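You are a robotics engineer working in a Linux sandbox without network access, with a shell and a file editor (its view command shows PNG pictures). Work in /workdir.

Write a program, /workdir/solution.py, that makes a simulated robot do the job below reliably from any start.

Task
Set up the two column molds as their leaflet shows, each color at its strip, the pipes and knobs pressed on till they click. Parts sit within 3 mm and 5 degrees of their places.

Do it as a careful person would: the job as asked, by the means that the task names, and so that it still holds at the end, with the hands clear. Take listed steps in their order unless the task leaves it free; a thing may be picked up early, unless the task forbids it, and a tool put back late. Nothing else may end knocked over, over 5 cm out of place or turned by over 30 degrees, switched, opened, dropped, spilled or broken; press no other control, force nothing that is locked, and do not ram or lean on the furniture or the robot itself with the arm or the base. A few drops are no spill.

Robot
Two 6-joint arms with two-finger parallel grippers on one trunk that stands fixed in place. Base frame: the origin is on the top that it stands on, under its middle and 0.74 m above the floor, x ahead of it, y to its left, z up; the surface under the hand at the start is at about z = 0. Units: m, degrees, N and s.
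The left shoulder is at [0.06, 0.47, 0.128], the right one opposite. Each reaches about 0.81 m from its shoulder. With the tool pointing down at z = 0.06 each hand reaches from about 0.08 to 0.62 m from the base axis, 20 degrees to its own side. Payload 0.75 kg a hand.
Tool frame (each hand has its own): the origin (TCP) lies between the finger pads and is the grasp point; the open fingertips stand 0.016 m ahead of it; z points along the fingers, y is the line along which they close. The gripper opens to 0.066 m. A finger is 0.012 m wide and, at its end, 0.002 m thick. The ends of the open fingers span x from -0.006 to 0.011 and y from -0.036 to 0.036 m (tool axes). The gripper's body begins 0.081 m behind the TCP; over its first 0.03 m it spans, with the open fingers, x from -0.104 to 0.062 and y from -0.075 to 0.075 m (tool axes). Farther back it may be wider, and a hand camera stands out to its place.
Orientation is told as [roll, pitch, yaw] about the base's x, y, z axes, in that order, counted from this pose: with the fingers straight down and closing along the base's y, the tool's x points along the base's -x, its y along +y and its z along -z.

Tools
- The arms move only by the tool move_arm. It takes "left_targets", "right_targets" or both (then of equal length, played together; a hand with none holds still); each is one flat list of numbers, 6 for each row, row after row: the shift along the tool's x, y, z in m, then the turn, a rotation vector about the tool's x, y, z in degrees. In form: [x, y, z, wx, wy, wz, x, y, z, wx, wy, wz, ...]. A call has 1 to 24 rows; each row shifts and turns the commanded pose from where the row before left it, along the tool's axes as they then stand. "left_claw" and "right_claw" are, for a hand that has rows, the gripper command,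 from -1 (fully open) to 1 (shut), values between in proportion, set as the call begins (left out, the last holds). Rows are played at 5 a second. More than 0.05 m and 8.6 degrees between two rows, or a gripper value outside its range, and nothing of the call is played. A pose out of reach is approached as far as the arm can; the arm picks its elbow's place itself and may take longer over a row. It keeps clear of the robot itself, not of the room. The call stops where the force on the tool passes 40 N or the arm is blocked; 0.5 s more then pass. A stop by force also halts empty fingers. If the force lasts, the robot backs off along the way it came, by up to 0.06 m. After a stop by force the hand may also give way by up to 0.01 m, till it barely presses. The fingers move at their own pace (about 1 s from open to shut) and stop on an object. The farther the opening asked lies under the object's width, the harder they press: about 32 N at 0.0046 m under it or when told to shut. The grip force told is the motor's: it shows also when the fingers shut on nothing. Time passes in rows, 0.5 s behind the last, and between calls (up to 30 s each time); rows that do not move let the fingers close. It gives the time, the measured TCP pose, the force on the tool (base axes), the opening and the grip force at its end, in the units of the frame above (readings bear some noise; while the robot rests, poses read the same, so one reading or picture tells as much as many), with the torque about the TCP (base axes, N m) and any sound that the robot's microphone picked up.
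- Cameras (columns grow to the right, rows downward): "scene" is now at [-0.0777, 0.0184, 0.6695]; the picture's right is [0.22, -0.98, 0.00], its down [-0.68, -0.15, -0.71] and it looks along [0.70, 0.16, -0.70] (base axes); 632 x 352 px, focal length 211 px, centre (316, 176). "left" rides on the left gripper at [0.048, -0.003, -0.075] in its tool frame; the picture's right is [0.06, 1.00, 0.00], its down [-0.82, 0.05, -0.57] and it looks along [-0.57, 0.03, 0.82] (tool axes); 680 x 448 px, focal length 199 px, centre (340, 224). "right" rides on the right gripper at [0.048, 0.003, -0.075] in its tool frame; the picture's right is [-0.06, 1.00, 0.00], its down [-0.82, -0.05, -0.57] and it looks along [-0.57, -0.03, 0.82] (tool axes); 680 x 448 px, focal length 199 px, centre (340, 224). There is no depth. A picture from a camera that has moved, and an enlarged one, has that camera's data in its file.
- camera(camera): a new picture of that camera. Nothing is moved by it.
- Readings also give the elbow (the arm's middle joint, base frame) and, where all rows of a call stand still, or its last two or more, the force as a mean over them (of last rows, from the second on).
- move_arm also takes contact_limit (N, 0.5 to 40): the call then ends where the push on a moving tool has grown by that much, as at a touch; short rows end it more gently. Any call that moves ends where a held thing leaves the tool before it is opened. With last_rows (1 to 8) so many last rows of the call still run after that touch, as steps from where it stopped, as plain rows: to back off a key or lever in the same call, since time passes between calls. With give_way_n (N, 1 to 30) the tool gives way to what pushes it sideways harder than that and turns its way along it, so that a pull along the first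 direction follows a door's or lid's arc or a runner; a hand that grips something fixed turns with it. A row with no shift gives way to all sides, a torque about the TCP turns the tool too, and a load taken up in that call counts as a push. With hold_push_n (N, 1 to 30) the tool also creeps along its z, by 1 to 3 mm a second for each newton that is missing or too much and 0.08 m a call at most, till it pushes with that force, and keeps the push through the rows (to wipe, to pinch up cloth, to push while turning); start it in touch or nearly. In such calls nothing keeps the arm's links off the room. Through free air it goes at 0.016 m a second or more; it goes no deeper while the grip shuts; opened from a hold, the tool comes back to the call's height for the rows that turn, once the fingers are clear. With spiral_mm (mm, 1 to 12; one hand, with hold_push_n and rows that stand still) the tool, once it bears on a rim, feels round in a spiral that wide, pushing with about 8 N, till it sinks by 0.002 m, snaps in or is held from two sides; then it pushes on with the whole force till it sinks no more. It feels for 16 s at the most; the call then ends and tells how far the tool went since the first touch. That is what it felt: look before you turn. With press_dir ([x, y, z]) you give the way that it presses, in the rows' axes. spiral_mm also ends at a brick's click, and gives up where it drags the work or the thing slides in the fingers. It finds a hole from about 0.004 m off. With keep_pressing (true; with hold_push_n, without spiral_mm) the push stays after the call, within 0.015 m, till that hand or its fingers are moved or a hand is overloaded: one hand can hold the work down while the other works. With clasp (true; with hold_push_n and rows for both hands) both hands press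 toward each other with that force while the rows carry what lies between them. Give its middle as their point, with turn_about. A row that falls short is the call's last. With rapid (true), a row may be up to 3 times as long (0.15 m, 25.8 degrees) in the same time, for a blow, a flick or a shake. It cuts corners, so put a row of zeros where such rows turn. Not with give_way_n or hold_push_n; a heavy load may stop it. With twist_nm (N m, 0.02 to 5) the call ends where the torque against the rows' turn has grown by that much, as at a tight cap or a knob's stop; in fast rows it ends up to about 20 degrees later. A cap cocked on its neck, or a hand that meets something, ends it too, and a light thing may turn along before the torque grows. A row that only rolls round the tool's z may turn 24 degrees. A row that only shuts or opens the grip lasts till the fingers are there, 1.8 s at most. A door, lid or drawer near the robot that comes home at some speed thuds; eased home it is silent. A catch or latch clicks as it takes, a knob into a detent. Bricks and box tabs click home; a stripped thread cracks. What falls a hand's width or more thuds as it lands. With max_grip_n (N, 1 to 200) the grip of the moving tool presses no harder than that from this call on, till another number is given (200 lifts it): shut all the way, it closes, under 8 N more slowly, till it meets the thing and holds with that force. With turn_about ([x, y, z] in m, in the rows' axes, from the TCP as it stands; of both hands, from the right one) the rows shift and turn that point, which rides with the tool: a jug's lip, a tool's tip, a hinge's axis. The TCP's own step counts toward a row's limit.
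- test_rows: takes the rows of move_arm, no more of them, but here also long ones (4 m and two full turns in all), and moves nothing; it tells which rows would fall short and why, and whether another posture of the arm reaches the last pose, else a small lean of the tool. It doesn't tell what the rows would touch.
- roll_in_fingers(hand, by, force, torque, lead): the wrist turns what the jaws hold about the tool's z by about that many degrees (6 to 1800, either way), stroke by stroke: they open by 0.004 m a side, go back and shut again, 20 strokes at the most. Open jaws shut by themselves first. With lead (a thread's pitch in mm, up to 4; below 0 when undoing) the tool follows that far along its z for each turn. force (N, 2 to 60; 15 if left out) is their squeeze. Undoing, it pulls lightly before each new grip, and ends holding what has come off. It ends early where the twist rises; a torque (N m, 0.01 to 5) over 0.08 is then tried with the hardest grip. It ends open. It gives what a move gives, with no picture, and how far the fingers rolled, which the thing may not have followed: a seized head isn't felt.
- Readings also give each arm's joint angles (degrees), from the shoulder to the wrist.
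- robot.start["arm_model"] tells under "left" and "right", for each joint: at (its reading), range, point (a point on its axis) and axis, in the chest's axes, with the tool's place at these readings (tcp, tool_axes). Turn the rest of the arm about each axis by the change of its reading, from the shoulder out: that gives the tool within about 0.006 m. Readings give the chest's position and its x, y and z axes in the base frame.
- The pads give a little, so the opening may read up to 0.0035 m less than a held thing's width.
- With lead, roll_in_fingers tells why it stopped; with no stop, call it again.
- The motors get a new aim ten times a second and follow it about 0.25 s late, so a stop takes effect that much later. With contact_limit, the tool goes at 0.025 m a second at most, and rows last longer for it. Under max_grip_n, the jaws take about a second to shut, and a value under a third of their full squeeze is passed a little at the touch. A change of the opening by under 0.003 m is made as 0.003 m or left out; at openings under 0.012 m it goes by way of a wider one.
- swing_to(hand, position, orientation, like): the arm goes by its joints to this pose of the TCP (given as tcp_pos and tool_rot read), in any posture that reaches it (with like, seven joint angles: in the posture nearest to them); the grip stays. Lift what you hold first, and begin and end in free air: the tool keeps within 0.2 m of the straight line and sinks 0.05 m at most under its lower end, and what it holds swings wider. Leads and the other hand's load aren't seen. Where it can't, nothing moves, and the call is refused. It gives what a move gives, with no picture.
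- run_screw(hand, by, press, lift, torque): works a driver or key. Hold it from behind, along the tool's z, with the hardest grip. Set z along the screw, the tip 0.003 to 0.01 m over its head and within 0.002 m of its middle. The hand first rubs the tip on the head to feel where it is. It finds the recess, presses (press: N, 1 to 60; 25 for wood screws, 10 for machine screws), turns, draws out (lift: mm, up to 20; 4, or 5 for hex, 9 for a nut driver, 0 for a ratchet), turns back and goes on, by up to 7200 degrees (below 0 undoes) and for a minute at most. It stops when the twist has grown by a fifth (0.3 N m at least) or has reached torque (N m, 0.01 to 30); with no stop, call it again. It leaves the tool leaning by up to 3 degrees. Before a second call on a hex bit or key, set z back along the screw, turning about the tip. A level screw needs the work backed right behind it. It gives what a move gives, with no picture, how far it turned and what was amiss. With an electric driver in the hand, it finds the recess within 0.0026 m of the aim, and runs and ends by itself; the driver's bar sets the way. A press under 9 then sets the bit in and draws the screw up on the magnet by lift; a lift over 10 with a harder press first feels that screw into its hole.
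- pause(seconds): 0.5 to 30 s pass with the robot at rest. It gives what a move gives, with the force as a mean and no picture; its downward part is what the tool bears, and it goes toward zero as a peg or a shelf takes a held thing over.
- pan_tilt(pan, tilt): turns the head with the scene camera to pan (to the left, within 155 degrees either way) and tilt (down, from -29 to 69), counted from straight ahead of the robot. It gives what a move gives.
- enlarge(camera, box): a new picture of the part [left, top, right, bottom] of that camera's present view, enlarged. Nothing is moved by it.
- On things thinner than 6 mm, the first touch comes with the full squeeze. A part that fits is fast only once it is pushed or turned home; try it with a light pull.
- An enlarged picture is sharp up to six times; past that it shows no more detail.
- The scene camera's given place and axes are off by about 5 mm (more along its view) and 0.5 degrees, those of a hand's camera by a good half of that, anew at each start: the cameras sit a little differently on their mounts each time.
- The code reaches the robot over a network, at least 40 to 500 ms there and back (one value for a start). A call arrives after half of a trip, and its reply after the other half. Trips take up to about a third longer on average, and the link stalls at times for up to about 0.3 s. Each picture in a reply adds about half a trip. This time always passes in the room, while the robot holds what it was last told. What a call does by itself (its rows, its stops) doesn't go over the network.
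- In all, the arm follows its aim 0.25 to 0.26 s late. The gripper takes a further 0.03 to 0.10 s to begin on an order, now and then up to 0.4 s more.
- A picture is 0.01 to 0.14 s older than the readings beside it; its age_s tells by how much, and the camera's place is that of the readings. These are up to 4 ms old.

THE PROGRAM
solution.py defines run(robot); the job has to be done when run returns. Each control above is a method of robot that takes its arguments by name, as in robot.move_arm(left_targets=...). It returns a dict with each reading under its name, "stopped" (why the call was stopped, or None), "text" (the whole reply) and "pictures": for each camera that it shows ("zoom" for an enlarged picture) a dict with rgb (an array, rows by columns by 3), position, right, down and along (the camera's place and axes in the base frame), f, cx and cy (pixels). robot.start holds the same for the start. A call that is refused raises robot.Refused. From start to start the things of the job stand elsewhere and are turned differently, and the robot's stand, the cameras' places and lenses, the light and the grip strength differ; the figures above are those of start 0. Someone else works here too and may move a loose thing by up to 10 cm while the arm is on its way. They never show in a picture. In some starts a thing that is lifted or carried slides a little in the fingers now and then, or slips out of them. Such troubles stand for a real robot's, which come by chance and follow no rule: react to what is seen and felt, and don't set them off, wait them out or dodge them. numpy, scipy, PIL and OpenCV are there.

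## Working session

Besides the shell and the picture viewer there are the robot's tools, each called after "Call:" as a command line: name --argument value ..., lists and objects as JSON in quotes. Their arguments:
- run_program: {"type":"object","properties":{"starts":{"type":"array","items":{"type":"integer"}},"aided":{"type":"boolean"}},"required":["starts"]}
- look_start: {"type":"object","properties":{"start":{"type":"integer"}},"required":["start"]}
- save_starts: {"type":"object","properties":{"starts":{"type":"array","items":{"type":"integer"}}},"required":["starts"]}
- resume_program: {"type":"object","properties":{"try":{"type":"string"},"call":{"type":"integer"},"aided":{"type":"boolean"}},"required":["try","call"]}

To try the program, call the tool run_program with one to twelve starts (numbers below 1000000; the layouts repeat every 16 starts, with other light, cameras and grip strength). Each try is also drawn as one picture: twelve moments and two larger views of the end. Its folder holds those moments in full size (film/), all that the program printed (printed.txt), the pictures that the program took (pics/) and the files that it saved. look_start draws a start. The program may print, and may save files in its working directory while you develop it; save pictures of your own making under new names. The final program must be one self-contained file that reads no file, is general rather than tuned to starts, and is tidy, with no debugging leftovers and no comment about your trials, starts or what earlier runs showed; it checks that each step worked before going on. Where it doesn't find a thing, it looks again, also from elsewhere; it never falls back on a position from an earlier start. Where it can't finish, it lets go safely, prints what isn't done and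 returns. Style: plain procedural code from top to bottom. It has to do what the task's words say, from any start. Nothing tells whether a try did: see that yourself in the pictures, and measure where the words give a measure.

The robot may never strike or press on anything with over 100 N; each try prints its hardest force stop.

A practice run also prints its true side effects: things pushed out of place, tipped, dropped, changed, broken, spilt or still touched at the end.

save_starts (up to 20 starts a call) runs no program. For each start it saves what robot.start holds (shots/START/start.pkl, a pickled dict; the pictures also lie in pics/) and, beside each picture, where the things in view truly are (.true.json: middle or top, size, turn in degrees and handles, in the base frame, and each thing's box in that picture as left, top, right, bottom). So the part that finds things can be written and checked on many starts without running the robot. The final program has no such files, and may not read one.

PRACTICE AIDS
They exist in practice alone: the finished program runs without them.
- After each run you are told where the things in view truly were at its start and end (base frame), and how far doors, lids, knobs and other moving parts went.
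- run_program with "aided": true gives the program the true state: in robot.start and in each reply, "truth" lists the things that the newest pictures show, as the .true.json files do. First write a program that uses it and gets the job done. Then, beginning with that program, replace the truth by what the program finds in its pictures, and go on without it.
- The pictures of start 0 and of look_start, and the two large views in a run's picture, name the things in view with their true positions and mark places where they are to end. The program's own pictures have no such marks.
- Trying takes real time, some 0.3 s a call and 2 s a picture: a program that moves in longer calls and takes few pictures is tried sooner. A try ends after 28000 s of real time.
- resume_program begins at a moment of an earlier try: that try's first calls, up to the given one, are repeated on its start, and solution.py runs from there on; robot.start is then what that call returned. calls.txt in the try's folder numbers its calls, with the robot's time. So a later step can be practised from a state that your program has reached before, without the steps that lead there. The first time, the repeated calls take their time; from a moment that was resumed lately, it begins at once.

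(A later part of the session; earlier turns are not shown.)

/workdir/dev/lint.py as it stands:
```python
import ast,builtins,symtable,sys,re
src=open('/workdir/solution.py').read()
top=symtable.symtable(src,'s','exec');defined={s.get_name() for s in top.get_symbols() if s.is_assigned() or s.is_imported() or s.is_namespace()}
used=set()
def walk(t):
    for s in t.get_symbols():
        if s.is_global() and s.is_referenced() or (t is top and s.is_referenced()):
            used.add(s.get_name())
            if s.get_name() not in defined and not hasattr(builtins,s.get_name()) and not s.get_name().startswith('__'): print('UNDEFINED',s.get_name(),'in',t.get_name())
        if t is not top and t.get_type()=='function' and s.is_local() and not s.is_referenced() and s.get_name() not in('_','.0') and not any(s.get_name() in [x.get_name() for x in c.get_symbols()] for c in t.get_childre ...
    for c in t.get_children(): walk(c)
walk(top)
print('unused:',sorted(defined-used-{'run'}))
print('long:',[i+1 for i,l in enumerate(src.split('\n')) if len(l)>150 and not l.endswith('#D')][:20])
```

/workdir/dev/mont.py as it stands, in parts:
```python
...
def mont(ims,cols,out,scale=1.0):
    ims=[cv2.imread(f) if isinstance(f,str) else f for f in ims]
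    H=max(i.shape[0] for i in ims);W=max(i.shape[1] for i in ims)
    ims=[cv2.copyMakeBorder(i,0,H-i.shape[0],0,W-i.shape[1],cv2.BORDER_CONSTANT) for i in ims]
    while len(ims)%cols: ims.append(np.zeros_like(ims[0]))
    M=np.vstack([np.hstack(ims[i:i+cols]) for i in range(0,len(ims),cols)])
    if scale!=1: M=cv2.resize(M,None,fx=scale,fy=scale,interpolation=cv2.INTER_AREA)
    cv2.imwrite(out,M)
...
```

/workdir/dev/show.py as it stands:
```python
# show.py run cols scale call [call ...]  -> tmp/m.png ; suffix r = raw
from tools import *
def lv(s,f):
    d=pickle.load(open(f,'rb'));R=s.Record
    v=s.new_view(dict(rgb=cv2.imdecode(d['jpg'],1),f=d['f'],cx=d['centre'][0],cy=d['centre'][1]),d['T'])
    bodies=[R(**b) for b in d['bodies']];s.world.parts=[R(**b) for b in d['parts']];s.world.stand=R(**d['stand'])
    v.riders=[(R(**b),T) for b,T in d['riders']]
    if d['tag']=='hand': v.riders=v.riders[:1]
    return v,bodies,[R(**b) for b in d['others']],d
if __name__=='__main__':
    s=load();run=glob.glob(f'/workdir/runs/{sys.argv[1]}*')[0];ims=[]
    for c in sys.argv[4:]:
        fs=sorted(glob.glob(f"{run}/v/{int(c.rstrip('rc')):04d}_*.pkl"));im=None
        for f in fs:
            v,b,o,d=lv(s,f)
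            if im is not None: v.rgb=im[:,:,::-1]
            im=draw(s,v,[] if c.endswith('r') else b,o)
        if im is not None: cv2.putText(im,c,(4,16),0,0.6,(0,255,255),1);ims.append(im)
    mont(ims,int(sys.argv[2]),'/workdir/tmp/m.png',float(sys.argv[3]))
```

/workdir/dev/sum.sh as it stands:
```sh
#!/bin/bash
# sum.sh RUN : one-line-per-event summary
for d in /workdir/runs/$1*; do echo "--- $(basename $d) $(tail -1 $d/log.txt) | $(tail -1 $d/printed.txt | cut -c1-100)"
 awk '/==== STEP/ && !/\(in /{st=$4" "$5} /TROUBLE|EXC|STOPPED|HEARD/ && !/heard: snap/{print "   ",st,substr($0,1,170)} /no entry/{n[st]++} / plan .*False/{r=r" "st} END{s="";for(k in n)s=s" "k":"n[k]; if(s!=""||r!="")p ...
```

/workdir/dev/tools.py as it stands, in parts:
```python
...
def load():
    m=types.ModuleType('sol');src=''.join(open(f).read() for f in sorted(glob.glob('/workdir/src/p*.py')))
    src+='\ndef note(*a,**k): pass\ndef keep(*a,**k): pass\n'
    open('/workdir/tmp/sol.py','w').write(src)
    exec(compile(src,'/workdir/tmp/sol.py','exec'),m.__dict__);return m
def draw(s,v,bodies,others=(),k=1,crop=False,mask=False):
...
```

Call:
run_program --starts '[0,2,3,4,6,8]' --aided true

```text
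start 0: the program ran to its end; ended at 599 s after 397 calls; force stops 0; side effects: none; picture: runs/019_start0/film.png
truly, at the start (base frame, m): pipe end cup middle [0.311, 0.25, 0.012], turned 103.0 degrees; pink flower screen middle [0.512, 0.382, 0.071], turned 28.0 degrees; pipe end cup middle [0.229, -0.046, 0.012], turned 151.0 degrees; blue star screen middle [0.243, 0.098, 0.071], turned -139.0 degrees; wooden guide bar middle [0.479, 0.126, 0.008], turned -76.0 degrees; clear mold pipe middle [0.415, 0.265, 0.025], turned -173.0 degrees; pink pull knob middle [0.198, 0.163, 0.01], turned -142.0 degrees; clear mold pipe middle [0.4, -0.091, 0.025], turned -161.0 degrees; blue pull knob middle [0.28, 0.035, 0.01], turned -100.0 degrees; column mold stand middle [0.365, 0.1, 0.011], turned -90.0 degrees; letter n block middle [0.305, -0.2, 0.014], turned -94.0 degrees; heart block middle [0.375, -0.2, 0.014], turned -93.0 degrees; letter p block middle [0.305, -0.255, 0.014], turned -85.0 degrees; letter o block middle [0.375, -0.255, 0.014], turned -87.0 degrees; column mold leaflet middle [0.629, 0.1, 0.133], turned -90.0 degrees; red clamp nut middle [0.27, -0.35, 0.007], turned 0.0 degrees
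truly, at the end (base frame, m): pipe end cup middle [0.366, 0.146, 0.024], turned 104.0 degrees; pink flower screen middle [0.366, 0.145, 0.089], turned 1.0 degrees; pipe end cup middle [0.366, 0.054, 0.024], turned 167.0 degrees; blue star screen middle [0.367, 0.053, 0.089], turned -124.0 degrees; wooden guide bar middle [0.367, 0.099, 0.121], turned -90.0 degrees; clear mold pipe middle [0.366, 0.146, 0.068], turned 30.0 degrees; pink pull knob middle [0.366, 0.145, 0.158], turned -107.0 degrees; clear mold pipe middle [0.366, 0.054, 0.068], turned -123.0 degrees; blue pull knob middle [0.367, 0.053, 0.158], turned 56.0 degrees; embosser bed middle [0.365, -0.39, 0.022], turned -90.0 degrees; red clamp nut middle [0.27, -0.43, 0.007], turned 0.0 degrees; clamp frame middle [0.47, -0.39, 0.005], turned -90.0 degrees; embosser leaflet middle [0.629, -0.39, 0.133], turned -90.0 degrees; red clamp nut middle [0.27, -0.35, 0.007], turned 0.0 degrees; letter o block middle [0.375, -0.255, 0.014], turned -87.0 degrees; letter p block middle [0.305, -0.255, 0.014], turned -85.0 degrees
Trouble: it was not where it had been seen
Both molds are set up.

start 2: the program ran to its end; ended at 516 s after 408 calls; force stops 0; side effects: none; picture: runs/019_start2/film.png
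truly, at the start (base frame, m): pipe end cup middle [0.166, 0.183, 0.012], turned -35.0 degrees; pink flower screen middle [0.366, 0.272, 0.071], turned 143.0 degrees; pipe end cup middle [0.329, -0.047, 0.012], turned -17.0 degrees; blue star screen middle [0.168, -0.016, 0.071], turned -137.0 degrees; wooden guide bar middle [0.481, 0.136, 0.008], turned -101.0 degrees; clear mold pipe middle [0.484, 0.372, 0.025], turned 89.0 degrees; pink pull knob middle [0.219, 0.266, 0.01], turned -23.0 degrees; clear mold pipe middle [0.436, -0.089, 0.025], turned 19.0 degrees; blue pull knob middle [0.243, 0.031, 0.01], turned -36.0 degrees; column mold stand middle [0.365, 0.1, 0.011], turned -90.0 degrees; heart block middle [0.375, -0.2, 0.014], turned -93.0 degrees; letter n block middle [0.305, -0.2, 0.014], turned -94.0 degrees; letter o block middle [0.375, -0.255, 0.014], turned -87.0 degrees; letter p block middle [0.305, -0.255, 0.014], turned -85.0 degrees; column mold leaflet middle [0.621, 0.103, 0.133], turned -90.0 degrees; red clamp nut middle [0.27, -0.35, 0.007], turned 0.0 degrees
truly, at the end (base frame, m): pipe end cup middle [0.366, 0.146, 0.024], turned -6.0 degrees; pink flower screen middle [0.367, 0.145, 0.089], turned 127.0 degrees; pipe end cup middle [0.366, 0.053, 0.024], turned 1.0 degrees; blue star screen middle [0.366, 0.053, 0.089], turned -121.0 degrees; wooden guide bar middle [0.367, 0.099, 0.121], turned 90.0 degrees; clear mold pipe middle [0.366, 0.146, 0.068], turned -59.0 degrees; pink pull knob middle [0.367, 0.145, 0.158], turned -24.0 degrees; clear mold pipe middle [0.366, 0.053, 0.068], turned -146.0 degrees; blue pull knob middle [0.366, 0.053, 0.158], turned 68.0 degrees; embosser bed middle [0.365, -0.39, 0.022], turned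 -90.0 degrees; red clamp nut middle [0.27, -0.43, 0.007], turned 0.0 degrees; clamp frame middle [0.47, -0.39, 0.005], turned -90.0 degrees; embosser leaflet middle [0.629, -0.39, 0.133], turned -90.0 degrees; red clamp nut middle [0.27, -0.35, 0.007], turned 0.0 degrees; letter o block middle [0.375, -0.255, 0.014], turned -87.0 degrees; letter p block middle [0.305, -0.255, 0.014], turned -85.0 degrees
Trouble: it was not where it had been seen
Both molds are set up.

start 3: the program ran to its end; ended at 614 s after 394 calls; force stops 0; side effects: none; picture: runs/019_start3/film.png
truly, at the start (base frame, m): pipe end cup middle [0.263, 0.26, 0.012], turned 31.0 degrees; pink flower screen middle [0.157, 0.079, 0.071], turned 159.0 degrees; pipe end cup middle [0.316, -0.134, 0.012], turned -166.0 degrees; blue star screen middle [0.472, 0.059, 0.071], turned -143.0 degrees; wooden guide bar middle [0.336, 0.376, 0.008], turned 23.0 degrees; clear mold pipe middle [0.476, 0.278, 0.05], turned -89.0 degrees; pink pull knob middle [0.27, 0.165, 0.01], turned -66.0 degrees; clear mold pipe middle [0.427, -0.105, 0.025], turned 128.0 degrees; blue pull knob middle [0.193, -0.03, 0.01], turned -110.0 degrees; column mold stand middle [0.365, 0.1, 0.011], turned -90.0 degrees; letter n block middle [0.305, -0.2, 0.014], turned -94.0 degrees; heart block middle [0.375, -0.2, 0.014], turned -93.0 degrees; letter p block middle [0.305, -0.255, 0.014], turned -85.0 degrees; letter o block middle [0.375, -0.255, 0.014], turned -87.0 degrees; column mold leaflet middle [0.62, 0.085, 0.133], turned -91.0 degrees; red clamp nut middle [0.27, -0.35, 0.007], turned 0.0 degrees
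truly, at the end (base frame, m): pipe end cup middle [0.365, 0.145, 0.024], turned 30.0 degrees; pink flower screen middle [0.366, 0.145, 0.089], turned -172.0 degrees; pipe end cup middle [0.365, 0.053, 0.024], turned -30.0 degrees; blue star screen middle [0.365, 0.052, 0.089], turned -156.0 degrees; wooden guide bar middle [0.366, 0.099, 0.121], turned -90.0 degrees; clear mold pipe middle [0.365, 0.145, 0.068], turned 39.0 degrees; pink pull knob middle [0.366, 0.145, 0.158], turned 40.0 degrees; clear mold pipe middle [0.365, 0.053, 0.068], turned -134.0 degrees; blue pull knob middle [0.365, 0.052, 0.158], turned -33.0 degrees; embosser bed middle [0.365, -0.39, 0.022], turned -90.0 degrees; embosser leaflet middle [0.629, -0.39, 0.133], turned -90.0 degrees; clamp frame middle [0.47, -0.39, 0.005], turned -90.0 degrees; red clamp nut middle [0.27, -0.43, 0.007], turned 0.0 degrees; red clamp nut middle [0.27, -0.35, 0.007], turned 0.0 degrees; letter o block middle [0.375, -0.255, 0.014], turned -87.0 degrees; letter p block middle [0.305, -0.255, 0.014], turned -85.0 degrees
Trouble: it was not where it had been seen
Trouble: it can't be reached
Both molds are set up.

start 4: the program ran to its end; ended at 417 s after 339 calls; force stops 0; side effects: none; picture: runs/019_start4/film.png
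truly, at the start (base frame, m): pipe end cup middle [0.484, 0.176, 0.012], turned 180.0 degrees; pink flower screen middle [0.332, 0.253, 0.071], turned -62.0 degrees; pipe end cup middle [0.268, -0.061, 0.012], turned 151.0 degrees; blue star screen middle [0.375, -0.042, 0.071], turned 117.0 degrees; wooden guide bar middle [0.47, 0.052, 0.008], turned -105.0 degrees; clear mold pipe middle [0.467, 0.288, 0.025], turned 155.0 degrees; pink pull knob middle [0.276, 0.108, 0.01], turned 78.0 degrees; clear mold pipe middle [0.466, -0.182, 0.025], turned -98.0 degrees; blue pull knob middle [0.194, 0.119, 0.01], turned -136.0 degrees; heart block middle [0.375, -0.2, 0.014], turned -93.0 degrees; letter n block middle [0.305, -0.2, 0.014], turned -94.0 degrees; column mold stand middle [0.365, 0.1, 0.011], turned -90.0 degrees; letter o block middle [0.375, -0.255, 0.014], turned -87.0 degrees; letter p block middle [0.305, -0.255, 0.014], turned -85.0 degrees; column mold leaflet middle [0.629, 0.1, 0.133], turned -90.0 degrees; red clamp nut middle [0.27, -0.35, 0.007], turned 0.0 degrees
truly, at the end (base frame, m): pipe end cup middle [0.366, 0.145, 0.024], turned -72.0 degrees; pink flower screen middle [0.367, 0.145, 0.089], turned -73.0 degrees; pipe end cup middle [0.366, 0.053, 0.024], turned -179.0 degrees; blue star screen middle [0.365, 0.053, 0.089], turned 116.0 degrees; wooden guide bar middle [0.454, 0.053, 0.011], turned -100.0 degrees; clear mold pipe middle [0.366, 0.053, 0.068], turned 41.0 degrees; pink pull knob middle [0.276, 0.108, 0.01], turned 78.0 degrees; clear mold pipe middle [0.366, 0.145, 0.068], turned -148.0 degrees; blue pull knob middle [0.194, 0.119, 0.01], turned -136.0 degrees; embosser bed middle [0.365, -0.39, 0.022], turned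 -90.0 degrees; red clamp nut middle [0.27, -0.43, 0.007], turned 0.0 degrees; clamp frame middle [0.47, -0.39, 0.005], turned -90.0 degrees; embosser leaflet middle [0.629, -0.39, 0.133], turned -90.0 degrees; red clamp nut middle [0.27, -0.35, 0.007], turned 0.0 degrees; letter o block middle [0.375, -0.255, 0.014], turned -87.0 degrees; letter p block middle [0.305, -0.255, 0.014], turned -85.0 degrees
Trouble: it slipped out of the fingers
Trouble: it slipped out of the fingers
Trouble: it can't be reached
Trouble: it can't be reached
Trouble: it can't be reached
Trouble: it can't be reached
Trouble: it can't be reached
Trouble: it can't be reached
Trouble: it can't be reached
Trouble: it can't be reached
Trouble: it can't be reached
Not done: bar, blue knob, pink knob

start 6: the program ran to its end; ended at 697 s after 529 calls; force stops 0; side effects: none; picture: runs/019_start6/film.png
truly, at the start (base frame, m): pipe end cup middle [0.304, 0.255, 0.012], turned 173.0 degrees; pink flower screen middle [0.165, -0.026, 0.071], turned -154.0 degrees; pipe end cup middle [0.398, 0.242, 0.012], turned -148.0 degrees; blue star screen middle [0.374, -0.053, 0.071], turned 68.0 degrees; wooden guide bar middle [0.456, 0.081, 0.008], turned -81.0 degrees; clear mold pipe middle [0.478, 0.226, 0.025], turned -1.0 degrees; pink pull knob middle [0.212, 0.058, 0.01], turned 138.0 degrees; clear mold pipe middle [0.451, -0.153, 0.025], turned -126.0 degrees; blue pull knob middle [0.258, -0.036, 0.01], turned 59.0 degrees; column mold stand middle [0.365, 0.1, 0.011], turned -90.0 degrees; letter n block middle [0.305, -0.2, 0.014], turned -94.0 degrees; heart block middle [0.375, -0.2, 0.014], turned -93.0 degrees; letter p block middle [0.305, -0.255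, 0.014], turned -85.0 degrees; letter o block middle [0.375, -0.255, 0.014], turned -87.0 degrees; column mold leaflet middle [0.629, 0.1, 0.133], turned -90.0 degrees; red clamp nut middle [0.27, -0.35, 0.007], turned 0.0 degrees
truly, at the end (base frame, m): pipe end cup middle [0.365, 0.145, 0.024], turned 175.0 degrees; pink flower screen middle [0.365, 0.146, 0.089], turned -124.0 degrees; pipe end cup middle [0.364, 0.054, 0.024], turned -163.0 degrees; blue star screen middle [0.363, 0.053, 0.089], turned 86.0 degrees; wooden guide bar middle [0.365, 0.099, 0.121], turned -91.0 degrees; clear mold pipe middle [0.364, 0.054, 0.068], turned 25.0 degrees; pink pull knob middle [0.365, 0.146, 0.158], turned 155.0 degrees; clear mold pipe middle [0.365, 0.145, 0.068], turned 53.0 degrees; blue pull knob middle [0.363, 0.053, 0.158], turned 167.0 degrees; embosser bed middle [0.365, -0.39, 0.022], turned -90.0 degrees; red clamp nut middle [0.27, -0.43, 0.007], turned 0.0 degrees; clamp frame middle [0.47, -0.39, 0.005], turned -90.0 degrees; embosser leaflet middle [0.629, -0.39, 0.133], turned -90.0 degrees; red clamp nut middle [0.27, -0.35, 0.007], turned 0.0 degrees; letter o block middle [0.375, -0.255, 0.014], turned -87.0 degrees; letter p block middle [0.305, -0.255, 0.014], turned -85.0 degrees
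Both molds are set up.

start 8: the program ran to its end; ended at 480 s after 382 calls; force stops 0; side effects: none; picture: runs/019_start8/film.png
truly, at the start (base frame, m): pipe end cup middle [0.176, 0.191, 0.012], turned 40.0 degrees; pink flower screen middle [0.363, 0.452, 0.071], turned -8.0 degrees; pipe end cup middle [0.315, 0.039, 0.012], turned 76.0 degrees; blue star screen middle [0.441, -0.07, 0.071], turned 156.0 degrees; wooden guide bar middle [0.234, 0.375, 0.008], turned -8.0 degrees; clear mold pipe middle [0.472, 0.312, 0.025], turned 75.0 degrees; pink pull knob middle [0.209, 0.298, 0.01], turned 170.0 degrees; clear mold pipe middle [0.434, 0.05, 0.025], turned -178.0 degrees; blue pull knob middle [0.202, 0.064, 0.01], turned -165.0 degrees; embosser bed middle [0.365, -0.29, 0.022], turned -90.0 degrees; red clamp nut middle [0.27, -0.33, 0.007], turned 0.0 degrees; clamp frame middle [0.47, -0.29, 0.005], turned -90.0 degrees; embosser leaflet middle [0.629, -0.29, 0.133], turned -90.0 degrees; red clamp nut middle [0.27, -0.25, 0.007], turned 0.0 degrees; letter o block middle [0.375, -0.155, 0.014], turned -87.0 degrees; letter p block middle [0.305, -0.155, 0.014], turned -85.0 degrees
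truly, at the end (base frame, m): pipe end cup middle [0.366, 0.246, 0.024], turned 69.0 degrees; pink flower screen middle [0.366, 0.246, 0.089], turned -41.0 degrees; pipe end cup middle [0.366, 0.154, 0.024], turned 93.0 degrees; blue star screen middle [0.365, 0.153, 0.089], turned -169.0 degrees; wooden guide bar middle [0.365, 0.199, 0.121], turned -90.0 degrees; clear mold pipe middle [0.366, 0.154, 0.068], turned -105.0 degrees; pink pull knob middle [0.366, 0.246, 0.158], turned -171.0 degrees; clear mold pipe middle [0.366, 0.246, 0.068], turned 38.0 degrees; blue pull knob middle [0.365, 0.153, 0.158], turned -154.0 degrees; embosser bed middle [0.365, -0.29, 0.022], turned -90.0 degrees; red clamp nut middle [0.27, -0.33, 0.007], turned 0.0 degrees; embosser leaflet middle [0.629, -0.29, 0.133], turned -90.0 degrees; clamp frame middle [0.47, -0.29, 0.005], turned -90.0 degrees; red clamp nut middle [0.27, -0.25, 0.007], turned 0.0 degrees; column mold stand middle [0.365, 0.2, 0.011], turned -90.0 degrees; column mold leaflet middle [0.629, 0.2, 0.133], turned -90.0 degrees
Trouble: the stand was not where it had been seen
Trouble: the stand was not where it had been seen
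Both molds are set up.
```

```bash
cd /workdir && sed -i "s/^        if t is not top and t.get_type.*$//" dev/lint.py && dev/sum.sh 019; echo; awk '/STEP \(bar/{p=1} p' runs/019_start4/log.txt | grep -v -e steer -e ' search ' | cut -c1-170 | head -50
```

```text
--- 019_start0 397 END clock 598.90 real 482 | Both molds are set up.
    (pipe pink) 187 TROUBLE it was not where it had been seen
    misses (knob blue):1 relays (pipe blue)
--- 019_start2 408 END clock 515.50 real 433 | Both molds are set up.
    (pipe pink) 175 TROUBLE it was not where it had been seen
    misses relays (pipe blue) (pipe pink)
--- 019_start3 394 END clock 614.00 real 497 | Both molds are set up.
    (pipe pink) 169 TROUBLE it was not where it had been seen
    (pipe pink) 178 TROUBLE it can't be reached
    misses (cup blue):1 relays (pipe pink)
--- 019_start4 339 END clock 407.00 real 372 | Not done: bar, blue knob, pink knob
    (cup pink) 88 STOPPED stopped in row 7 (left hand): the held thing left the tool; the commanded pose is now the measured one
    (cup pink) 88 TROUBLE it slipped out of the fingers
    (bar None) 302 STOPPED stopped in row 1 (right hand): the held thing left the tool; the commanded pose is now the measured one
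    (bar None) 302 TROUBLE it slipped out of the fingers
    (bar None) 307 TROUBLE it can't be reached
    (bar None) 311 TROUBLE it can't be reached
    (bar None) 315 TROUBLE it can't be reached
    (bar None) 319 TROUBLE it can't be reached
    (bar None) 323 TROUBLE it can't be reached
    (bar None) 327 TROUBLE it can't be reached
    (bar None) 331 TROUBLE it can't be reached
    (bar None) 335 TROUBLE it can't be reached
    (bar None) 339 TROUBLE it can't be reached
    misses (cup blue):1 relays (bar None)
--- 019_start6 529 END clock 697.40 real 578 | Both molds are set up.
    misses (screen blue):2 (cup pink):4 (cup blue):3 relays (pipe blue) (pipe pink) (bar None)
--- 019_start8 382 END clock 479.40 real 416 | Both molds are set up.
    (screen blue) 198 TROUBLE the stand was not where it had been seen
    (screen blue) 205 TROUBLE the stand was not where it had been seen
    misses relays (pipe blue)

285 ==== STEP (bar None) clock 373.70 real 325
286   travel 1 [1.0 -0.2 -0.1] [1.3 -2.5 -0.1]
289 follow [0.000 0.000 -0.000 0.000 0.000 0.000] 0.98
289 plan bar None right 30.24 5.68 False
291   travel 2 [-0.107 0.153 -0.090] [-1.3 0.6 -1.4]
292 look bar [-0.141 -0.148 -0.111] [-2.2 4.8 -0.1] 1.00 314
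293   glide [-0.054 -0.228 0.263] [0.1 0.1 1.0]
294 look bar [-0.085 -0.181 0.008] [-0.217 0.538 0.179] 0.98 327
296   glide [0.205 -0.206 -0.103] [0.1 1.1 -0.3]
297 look bar [-0.229 -0.105 0.067] [-0.434 0.229 -0.036] 0.92 314
299 gripped 0.021 [0.098 0.304 0.107] [-0.8 -1.1 1.4]
300   glide [-0.048 0.046 -0.022] [-2.5 1.6 0.2]
301 in hand bar [0.1 13.2 -1.5] [-4.7 -0.2 2.7] (0.362 0.538) 286 0.022
302 STOPPED stopped in row 1 (right hand): the held thing left the tool; the commanded pose is now the measured one
302 TROUBLE it slipped out of the fingers
303   travel 2 [-1.1 1.1 0.2] [4.5 5.0 -2.5]
306 follow [-0.000 0.000 -0.000 0.000 0.000 -0.000] 0.97
307 TROUBLE it can't be reached
310 follow [0.000 0.000 -0.000 0.000 0.000 0.000] 0.97
311 TROUBLE it can't be reached
314 follow [-0.000 0.000 -0.000 0.000 0.000 -0.000] 0.96
315 TROUBLE it can't be reached
318 follow [0.000 0.000 -0.000 0.000 0.000 0.000] 0.96
319 TROUBLE it can't be reached
322 follow [0.000 0.000 -0.000 0.000 0.000 0.000] 0.97
323 TROUBLE it can't be reached
326 follow [0.000 0.000 -0.000 0.000 0.000 -0.000] 0.97
327 TROUBLE it can't be reached
330 follow [0.000 0.000 -0.000 0.000 0.000 0.000] 0.97
331 TROUBLE it can't be reached
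334 follow [0.000 0.000 -0.000 0.000 0.000 0.000] 0.97
335 TROUBLE it can't be reached
338 follow [-0.000 0.000 -0.000 0.000 0.000 -0.000] 0.97
339 TROUBLE it can't be reached
339 END clock 407.00 real 372
```

View /workdir/runs/019_start4/film.png

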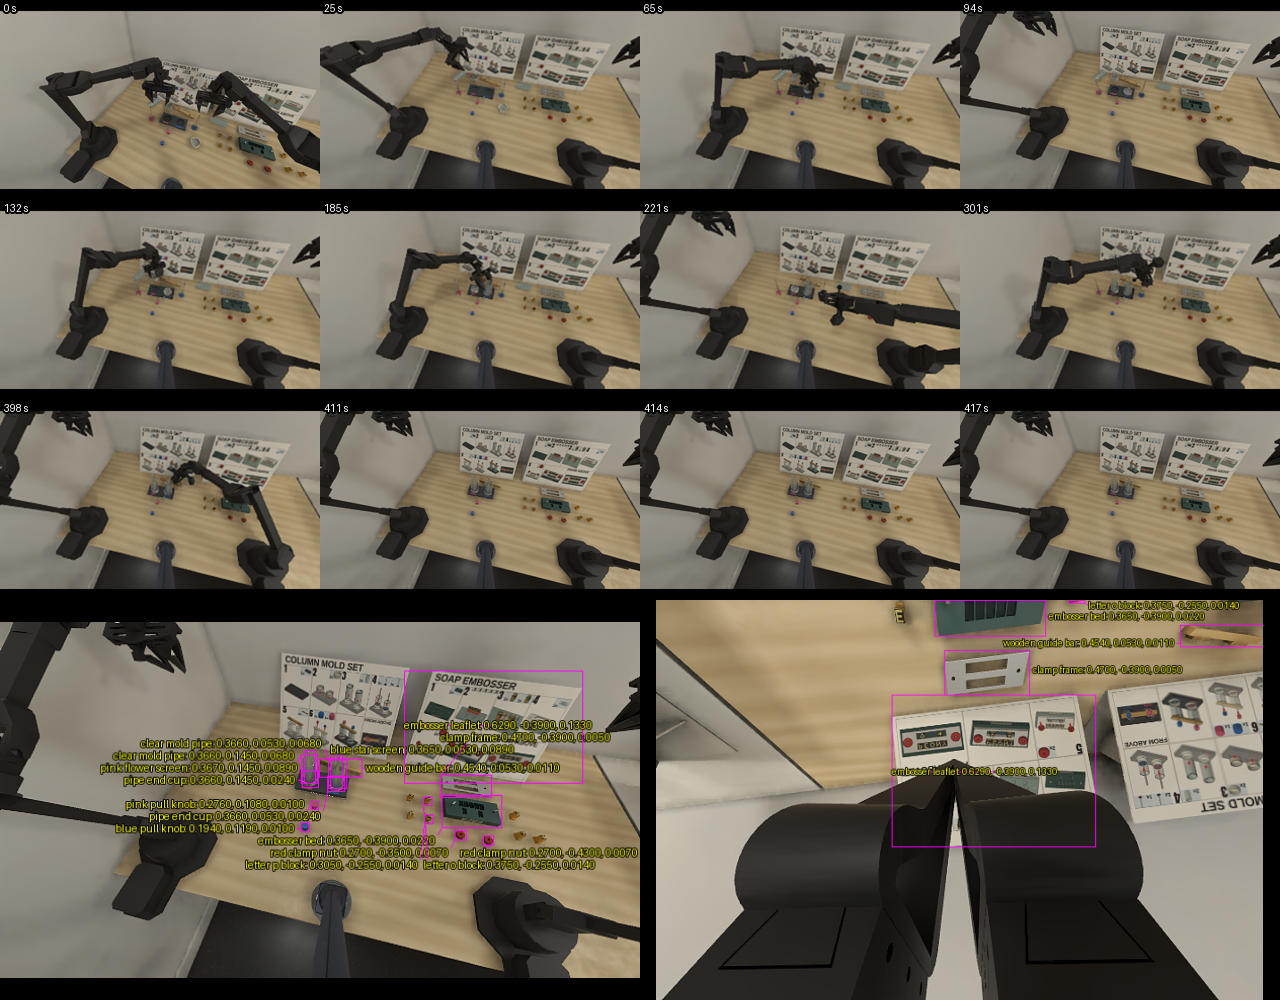

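```bash
cd /workdir && awk '$1>=76 && $1<=100' runs/019_start4/log.txt | grep -v -e steer | cut -c1-150; for s in 0 2 3; do echo; grep -B7 -A7 -m1 TROUBLE runs/019_start$s/log.txt | cut -c1-150; done; echo; grep -B4 -A3 TROUBLE runs/019_start8/log.txt | cut -c1-190; cd dev; python3 - <<'E'
from show import *
s=load();ims=[]
for run,c in (('019_start4',297),('019_start4',301),('019_start0',187),('019_start2',175),('019_start3',169),('019_start8',198)):
    f=sorted(glob.glob(f'/workdir/runs/{run}/v/{c:04d}_*'))[0];v,b,o,d=lv(s,f);im=draw(s,v,b,o);cv2.putText(im,run+' %d'%c,(4,16),0,0.6,(0,255,255),1);ims.append(im)
mont(ims,3,'/workdir/tmp/m.png',0.8)
E
```

```text
77 follow [-0.000 0.000 0.000 0.000 0.000 0.000] 0.99
77 plan cup pink left 0.00 2.24 True
79   travel 1 [0.077 0.333 -0.218] [-0.9 1.5 -0.6]
80 look cup [0.0 -0.0 3.3] [0.2 -3.6 1.1] 0.95 263
81   glide [0.286 0.132 0.135] [-0.6 1.0 -2.4]
82 look cup [0.058 -0.028 0.110] [0.3 0.6 1.0] 0.99 247
84   glide [0.016 0.086 -0.229] [-0.8 0.5 -0.9]
85 look cup [0.023 -0.041 -0.108] [-0.236 0.041 0.310] 0.99 231
87 gripped 0.055 [-0.071 0.223 0.445] [0.06 -0.36 0.81]
88 STOPPED stopped in row 7 (left hand): the held thing left the tool; the commanded pose is now the measured one
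88 TROUBLE it slipped out of the fingers
89   glide [0.63 0.73 0.11] [0.2 0.6 -6.5]
90   travel 1 [1.0 0.9 -0.0] [1.4 -2.8 -1.5]
93 follow [-0.000 0.000 0.000 0.000 0.000 0.000] 0.99
94 search cup grey [0.476 0.171 0.012] 0.020 0.93 0.93 66.24
94 search cup grey [0.476 0.171 0.012] 179.99 0.92 0.92 47.87
94 plan cup pink left 0.00 2.26 True
96   travel 1 [0.4 0.9 0.1] [-0.8 1.6 -8.2]
97 look cup [0.0 -0.0 3.2] [0.2 -3.6 0.7] 0.81 265
98   glide [0.326 0.539 -0.053] [-0.2 0.7 -6.7]
99 look cup [0.047 -0.014 0.083] [0.2 0.7 1.4] 0.98 250

182 look pipe [-0.020 0.140 0.212] [-2.1 -1.0 -1.1] 0.667 174
183   glide [-0.105 0.366 -0.133] [0.27 0.83 -0.20]
184 look pipe [0.03 -0.19 0.80] [0.1 -2.2 -0.9] 0.515 171
184   steer [-0.47 -0.70 0.67] [1.3 -1.0] 6.93
185   steer [-0.279 -0.231 -0.032] [-0.61 0.05] 1.51
186   glide [-0.062 0.064 -0.045] [-0.8 -0.1 -1.2]
187 look pipe [-0.031 0.206 -0.467] [-4.8 0.1 -0.0] 0.486 173
187 TROUBLE it was not where it had been seen
188   glide [-0.283 -0.279 -0.127] [0.8 -0.2 2.6]
189   travel 1 [-0.197 0.130 -0.447] [2.1 -0.5 1.2]
192 follow [-0.000 0.000 -0.000 0.000 -0.000 0.000] 0.97
193 search pipe grey [0.417 0.268 0.024] 90.06 0.687 0.84 50.49
193 plan pipe pink left 60.00 1.47 True
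196   travel 2 [0.231 0.041 -0.282] [0.3 0.9 -0.9]
197 look pipe [-0.035 0.250 -0.007] [-1.5 -0.1 0.2] 0.647 173

172 search bar tan [0.481 0.139 0.007] 0.034 0.89 0.89 72.61
172 search bar tan [0.481 0.139 0.007] 0.010 0.90 0.90 74.40
172 search bar tan [0.484 0.140 0.008] 179.95 0.85 0.85 21.78
172 search bar tan [0.492 0.138 0.011] 89.97 0.363 0.411 -10.29
172 plan pipe pink left -60.00 1.66 True
174   travel 1 [-0.117 0.358 0.292] [-1.3 -0.3 -0.0]
175 look pipe [0.009 -0.000 -0.081] [-11.3 -3.9 0.1] 0.149 188
175 TROUBLE it was not where it had been seen
176   glide [-0.058 -0.124 0.112] [-0.6 -0.3 1.7]
177   travel 1 [-0.166 -0.096 0.168] [1.2 1.3 -0.3]
180 follow [0.000 0.000 -0.000 0.000 -0.000 0.000] 0.99
181 search pipe grey [0.443 0.452 0.025] 89.98 0.78 0.78 59.82
181 plan pipe pink left 67.50 3.45 False
183   travel 1 [-0.155 0.350 -0.081] [-2.0 -0.8 -1.8]
184 look pipe [-0.409 -0.087 -0.166] [-1.5 -1.1 -1.4] 0.75 219

162   travel 2 [-0.382 0.512 -0.023] [-0.4 0.7 -4.0]
165 follow [0.000 -0.000 0.000 0.000 -0.000 -0.000] 0.99
165 lost screen blue 0.001 0.419
166 search screen blue [0.483 0.058 0.070] 0.142 0.406 0.93 -7.49
166 plan pipe pink left -97.50 6.85 False
168   travel 1 [0.148 -0.042 -0.042] [1.0 -0.4 -3.7]
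169 look pipe [0.0 -0.1 -3.0] [1.3 -9.0 1.0] 0.270 196
169 TROUBLE it was not where it had been seen
170   glide [-0.085 -0.560 -0.154] [1.5 0.2 0.2]
171   travel 1 [0.001 -0.336 -0.365] [0.9 -0.1 0.6]
174 follow [-0.000 -0.000 0.000 0.000 -0.000 -0.000] 0.99
174 lost screen blue 0.000 0.419
175 search screen blue [0.483 0.058 0.070] 0.137 0.430 0.93 -5.67
176 search pipe grey [0.459 -0.354 0.025] 90.01 0.355 0.523 -6.84
177 search pipe grey [0.518 0.291 0.025] 89.98 0.350 0.500 -8.06

195   glide [-0.171 0.007 -0.308] [-0.5 -0.7 1.1]
196 in hand screen [0.1 -2.0 -0.1] [-2.1 -0.4 0.6] (0.97 0.95) 102 0.006
197   travel 2 [0.269 0.383 -0.394] [-0.6 -0.2 -1.3]
198 sight [-0.095 0.128 0.050] [0.429 0.470 0.118] ((stand 10 1.00) (pipe 32 0.88) (pipe 0 0.00) (cup 16 0.88) (cup 0 0.00))
198 TROUBLE the stand was not where it had been seen
199   glide [0.096 -0.117 -0.223] [0.59 -0.32 0.82]
200   travel 1 [-0.168 0.172 -0.055] [0.442 -0.124 -0.156]
203 follow [-0.000 -0.000 -0.000 0.000 -0.000 -0.000] 0.97
204   travel 1 [-0.014 -0.327 0.095] [0.9 1.0 0.3]
205 sight [-0.110 0.144 0.092] [0.83 0.34 -0.01] ((stand 10 0.70) (pipe 37 0.84) (pipe 0 0.00) (cup 14 0.93) (cup 0 0.00))
205 TROUBLE the stand was not where it had been seen
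206   glide [-0.044 -0.084 -0.020] [-0.11 0.17 0.86]
207   travel 1 [0.019 0.185 -0.370] [-0.499 -0.089 -0.438]
210 follow [-0.000 -0.000 0.000 0.000 -0.000 0.000] 0.98
```

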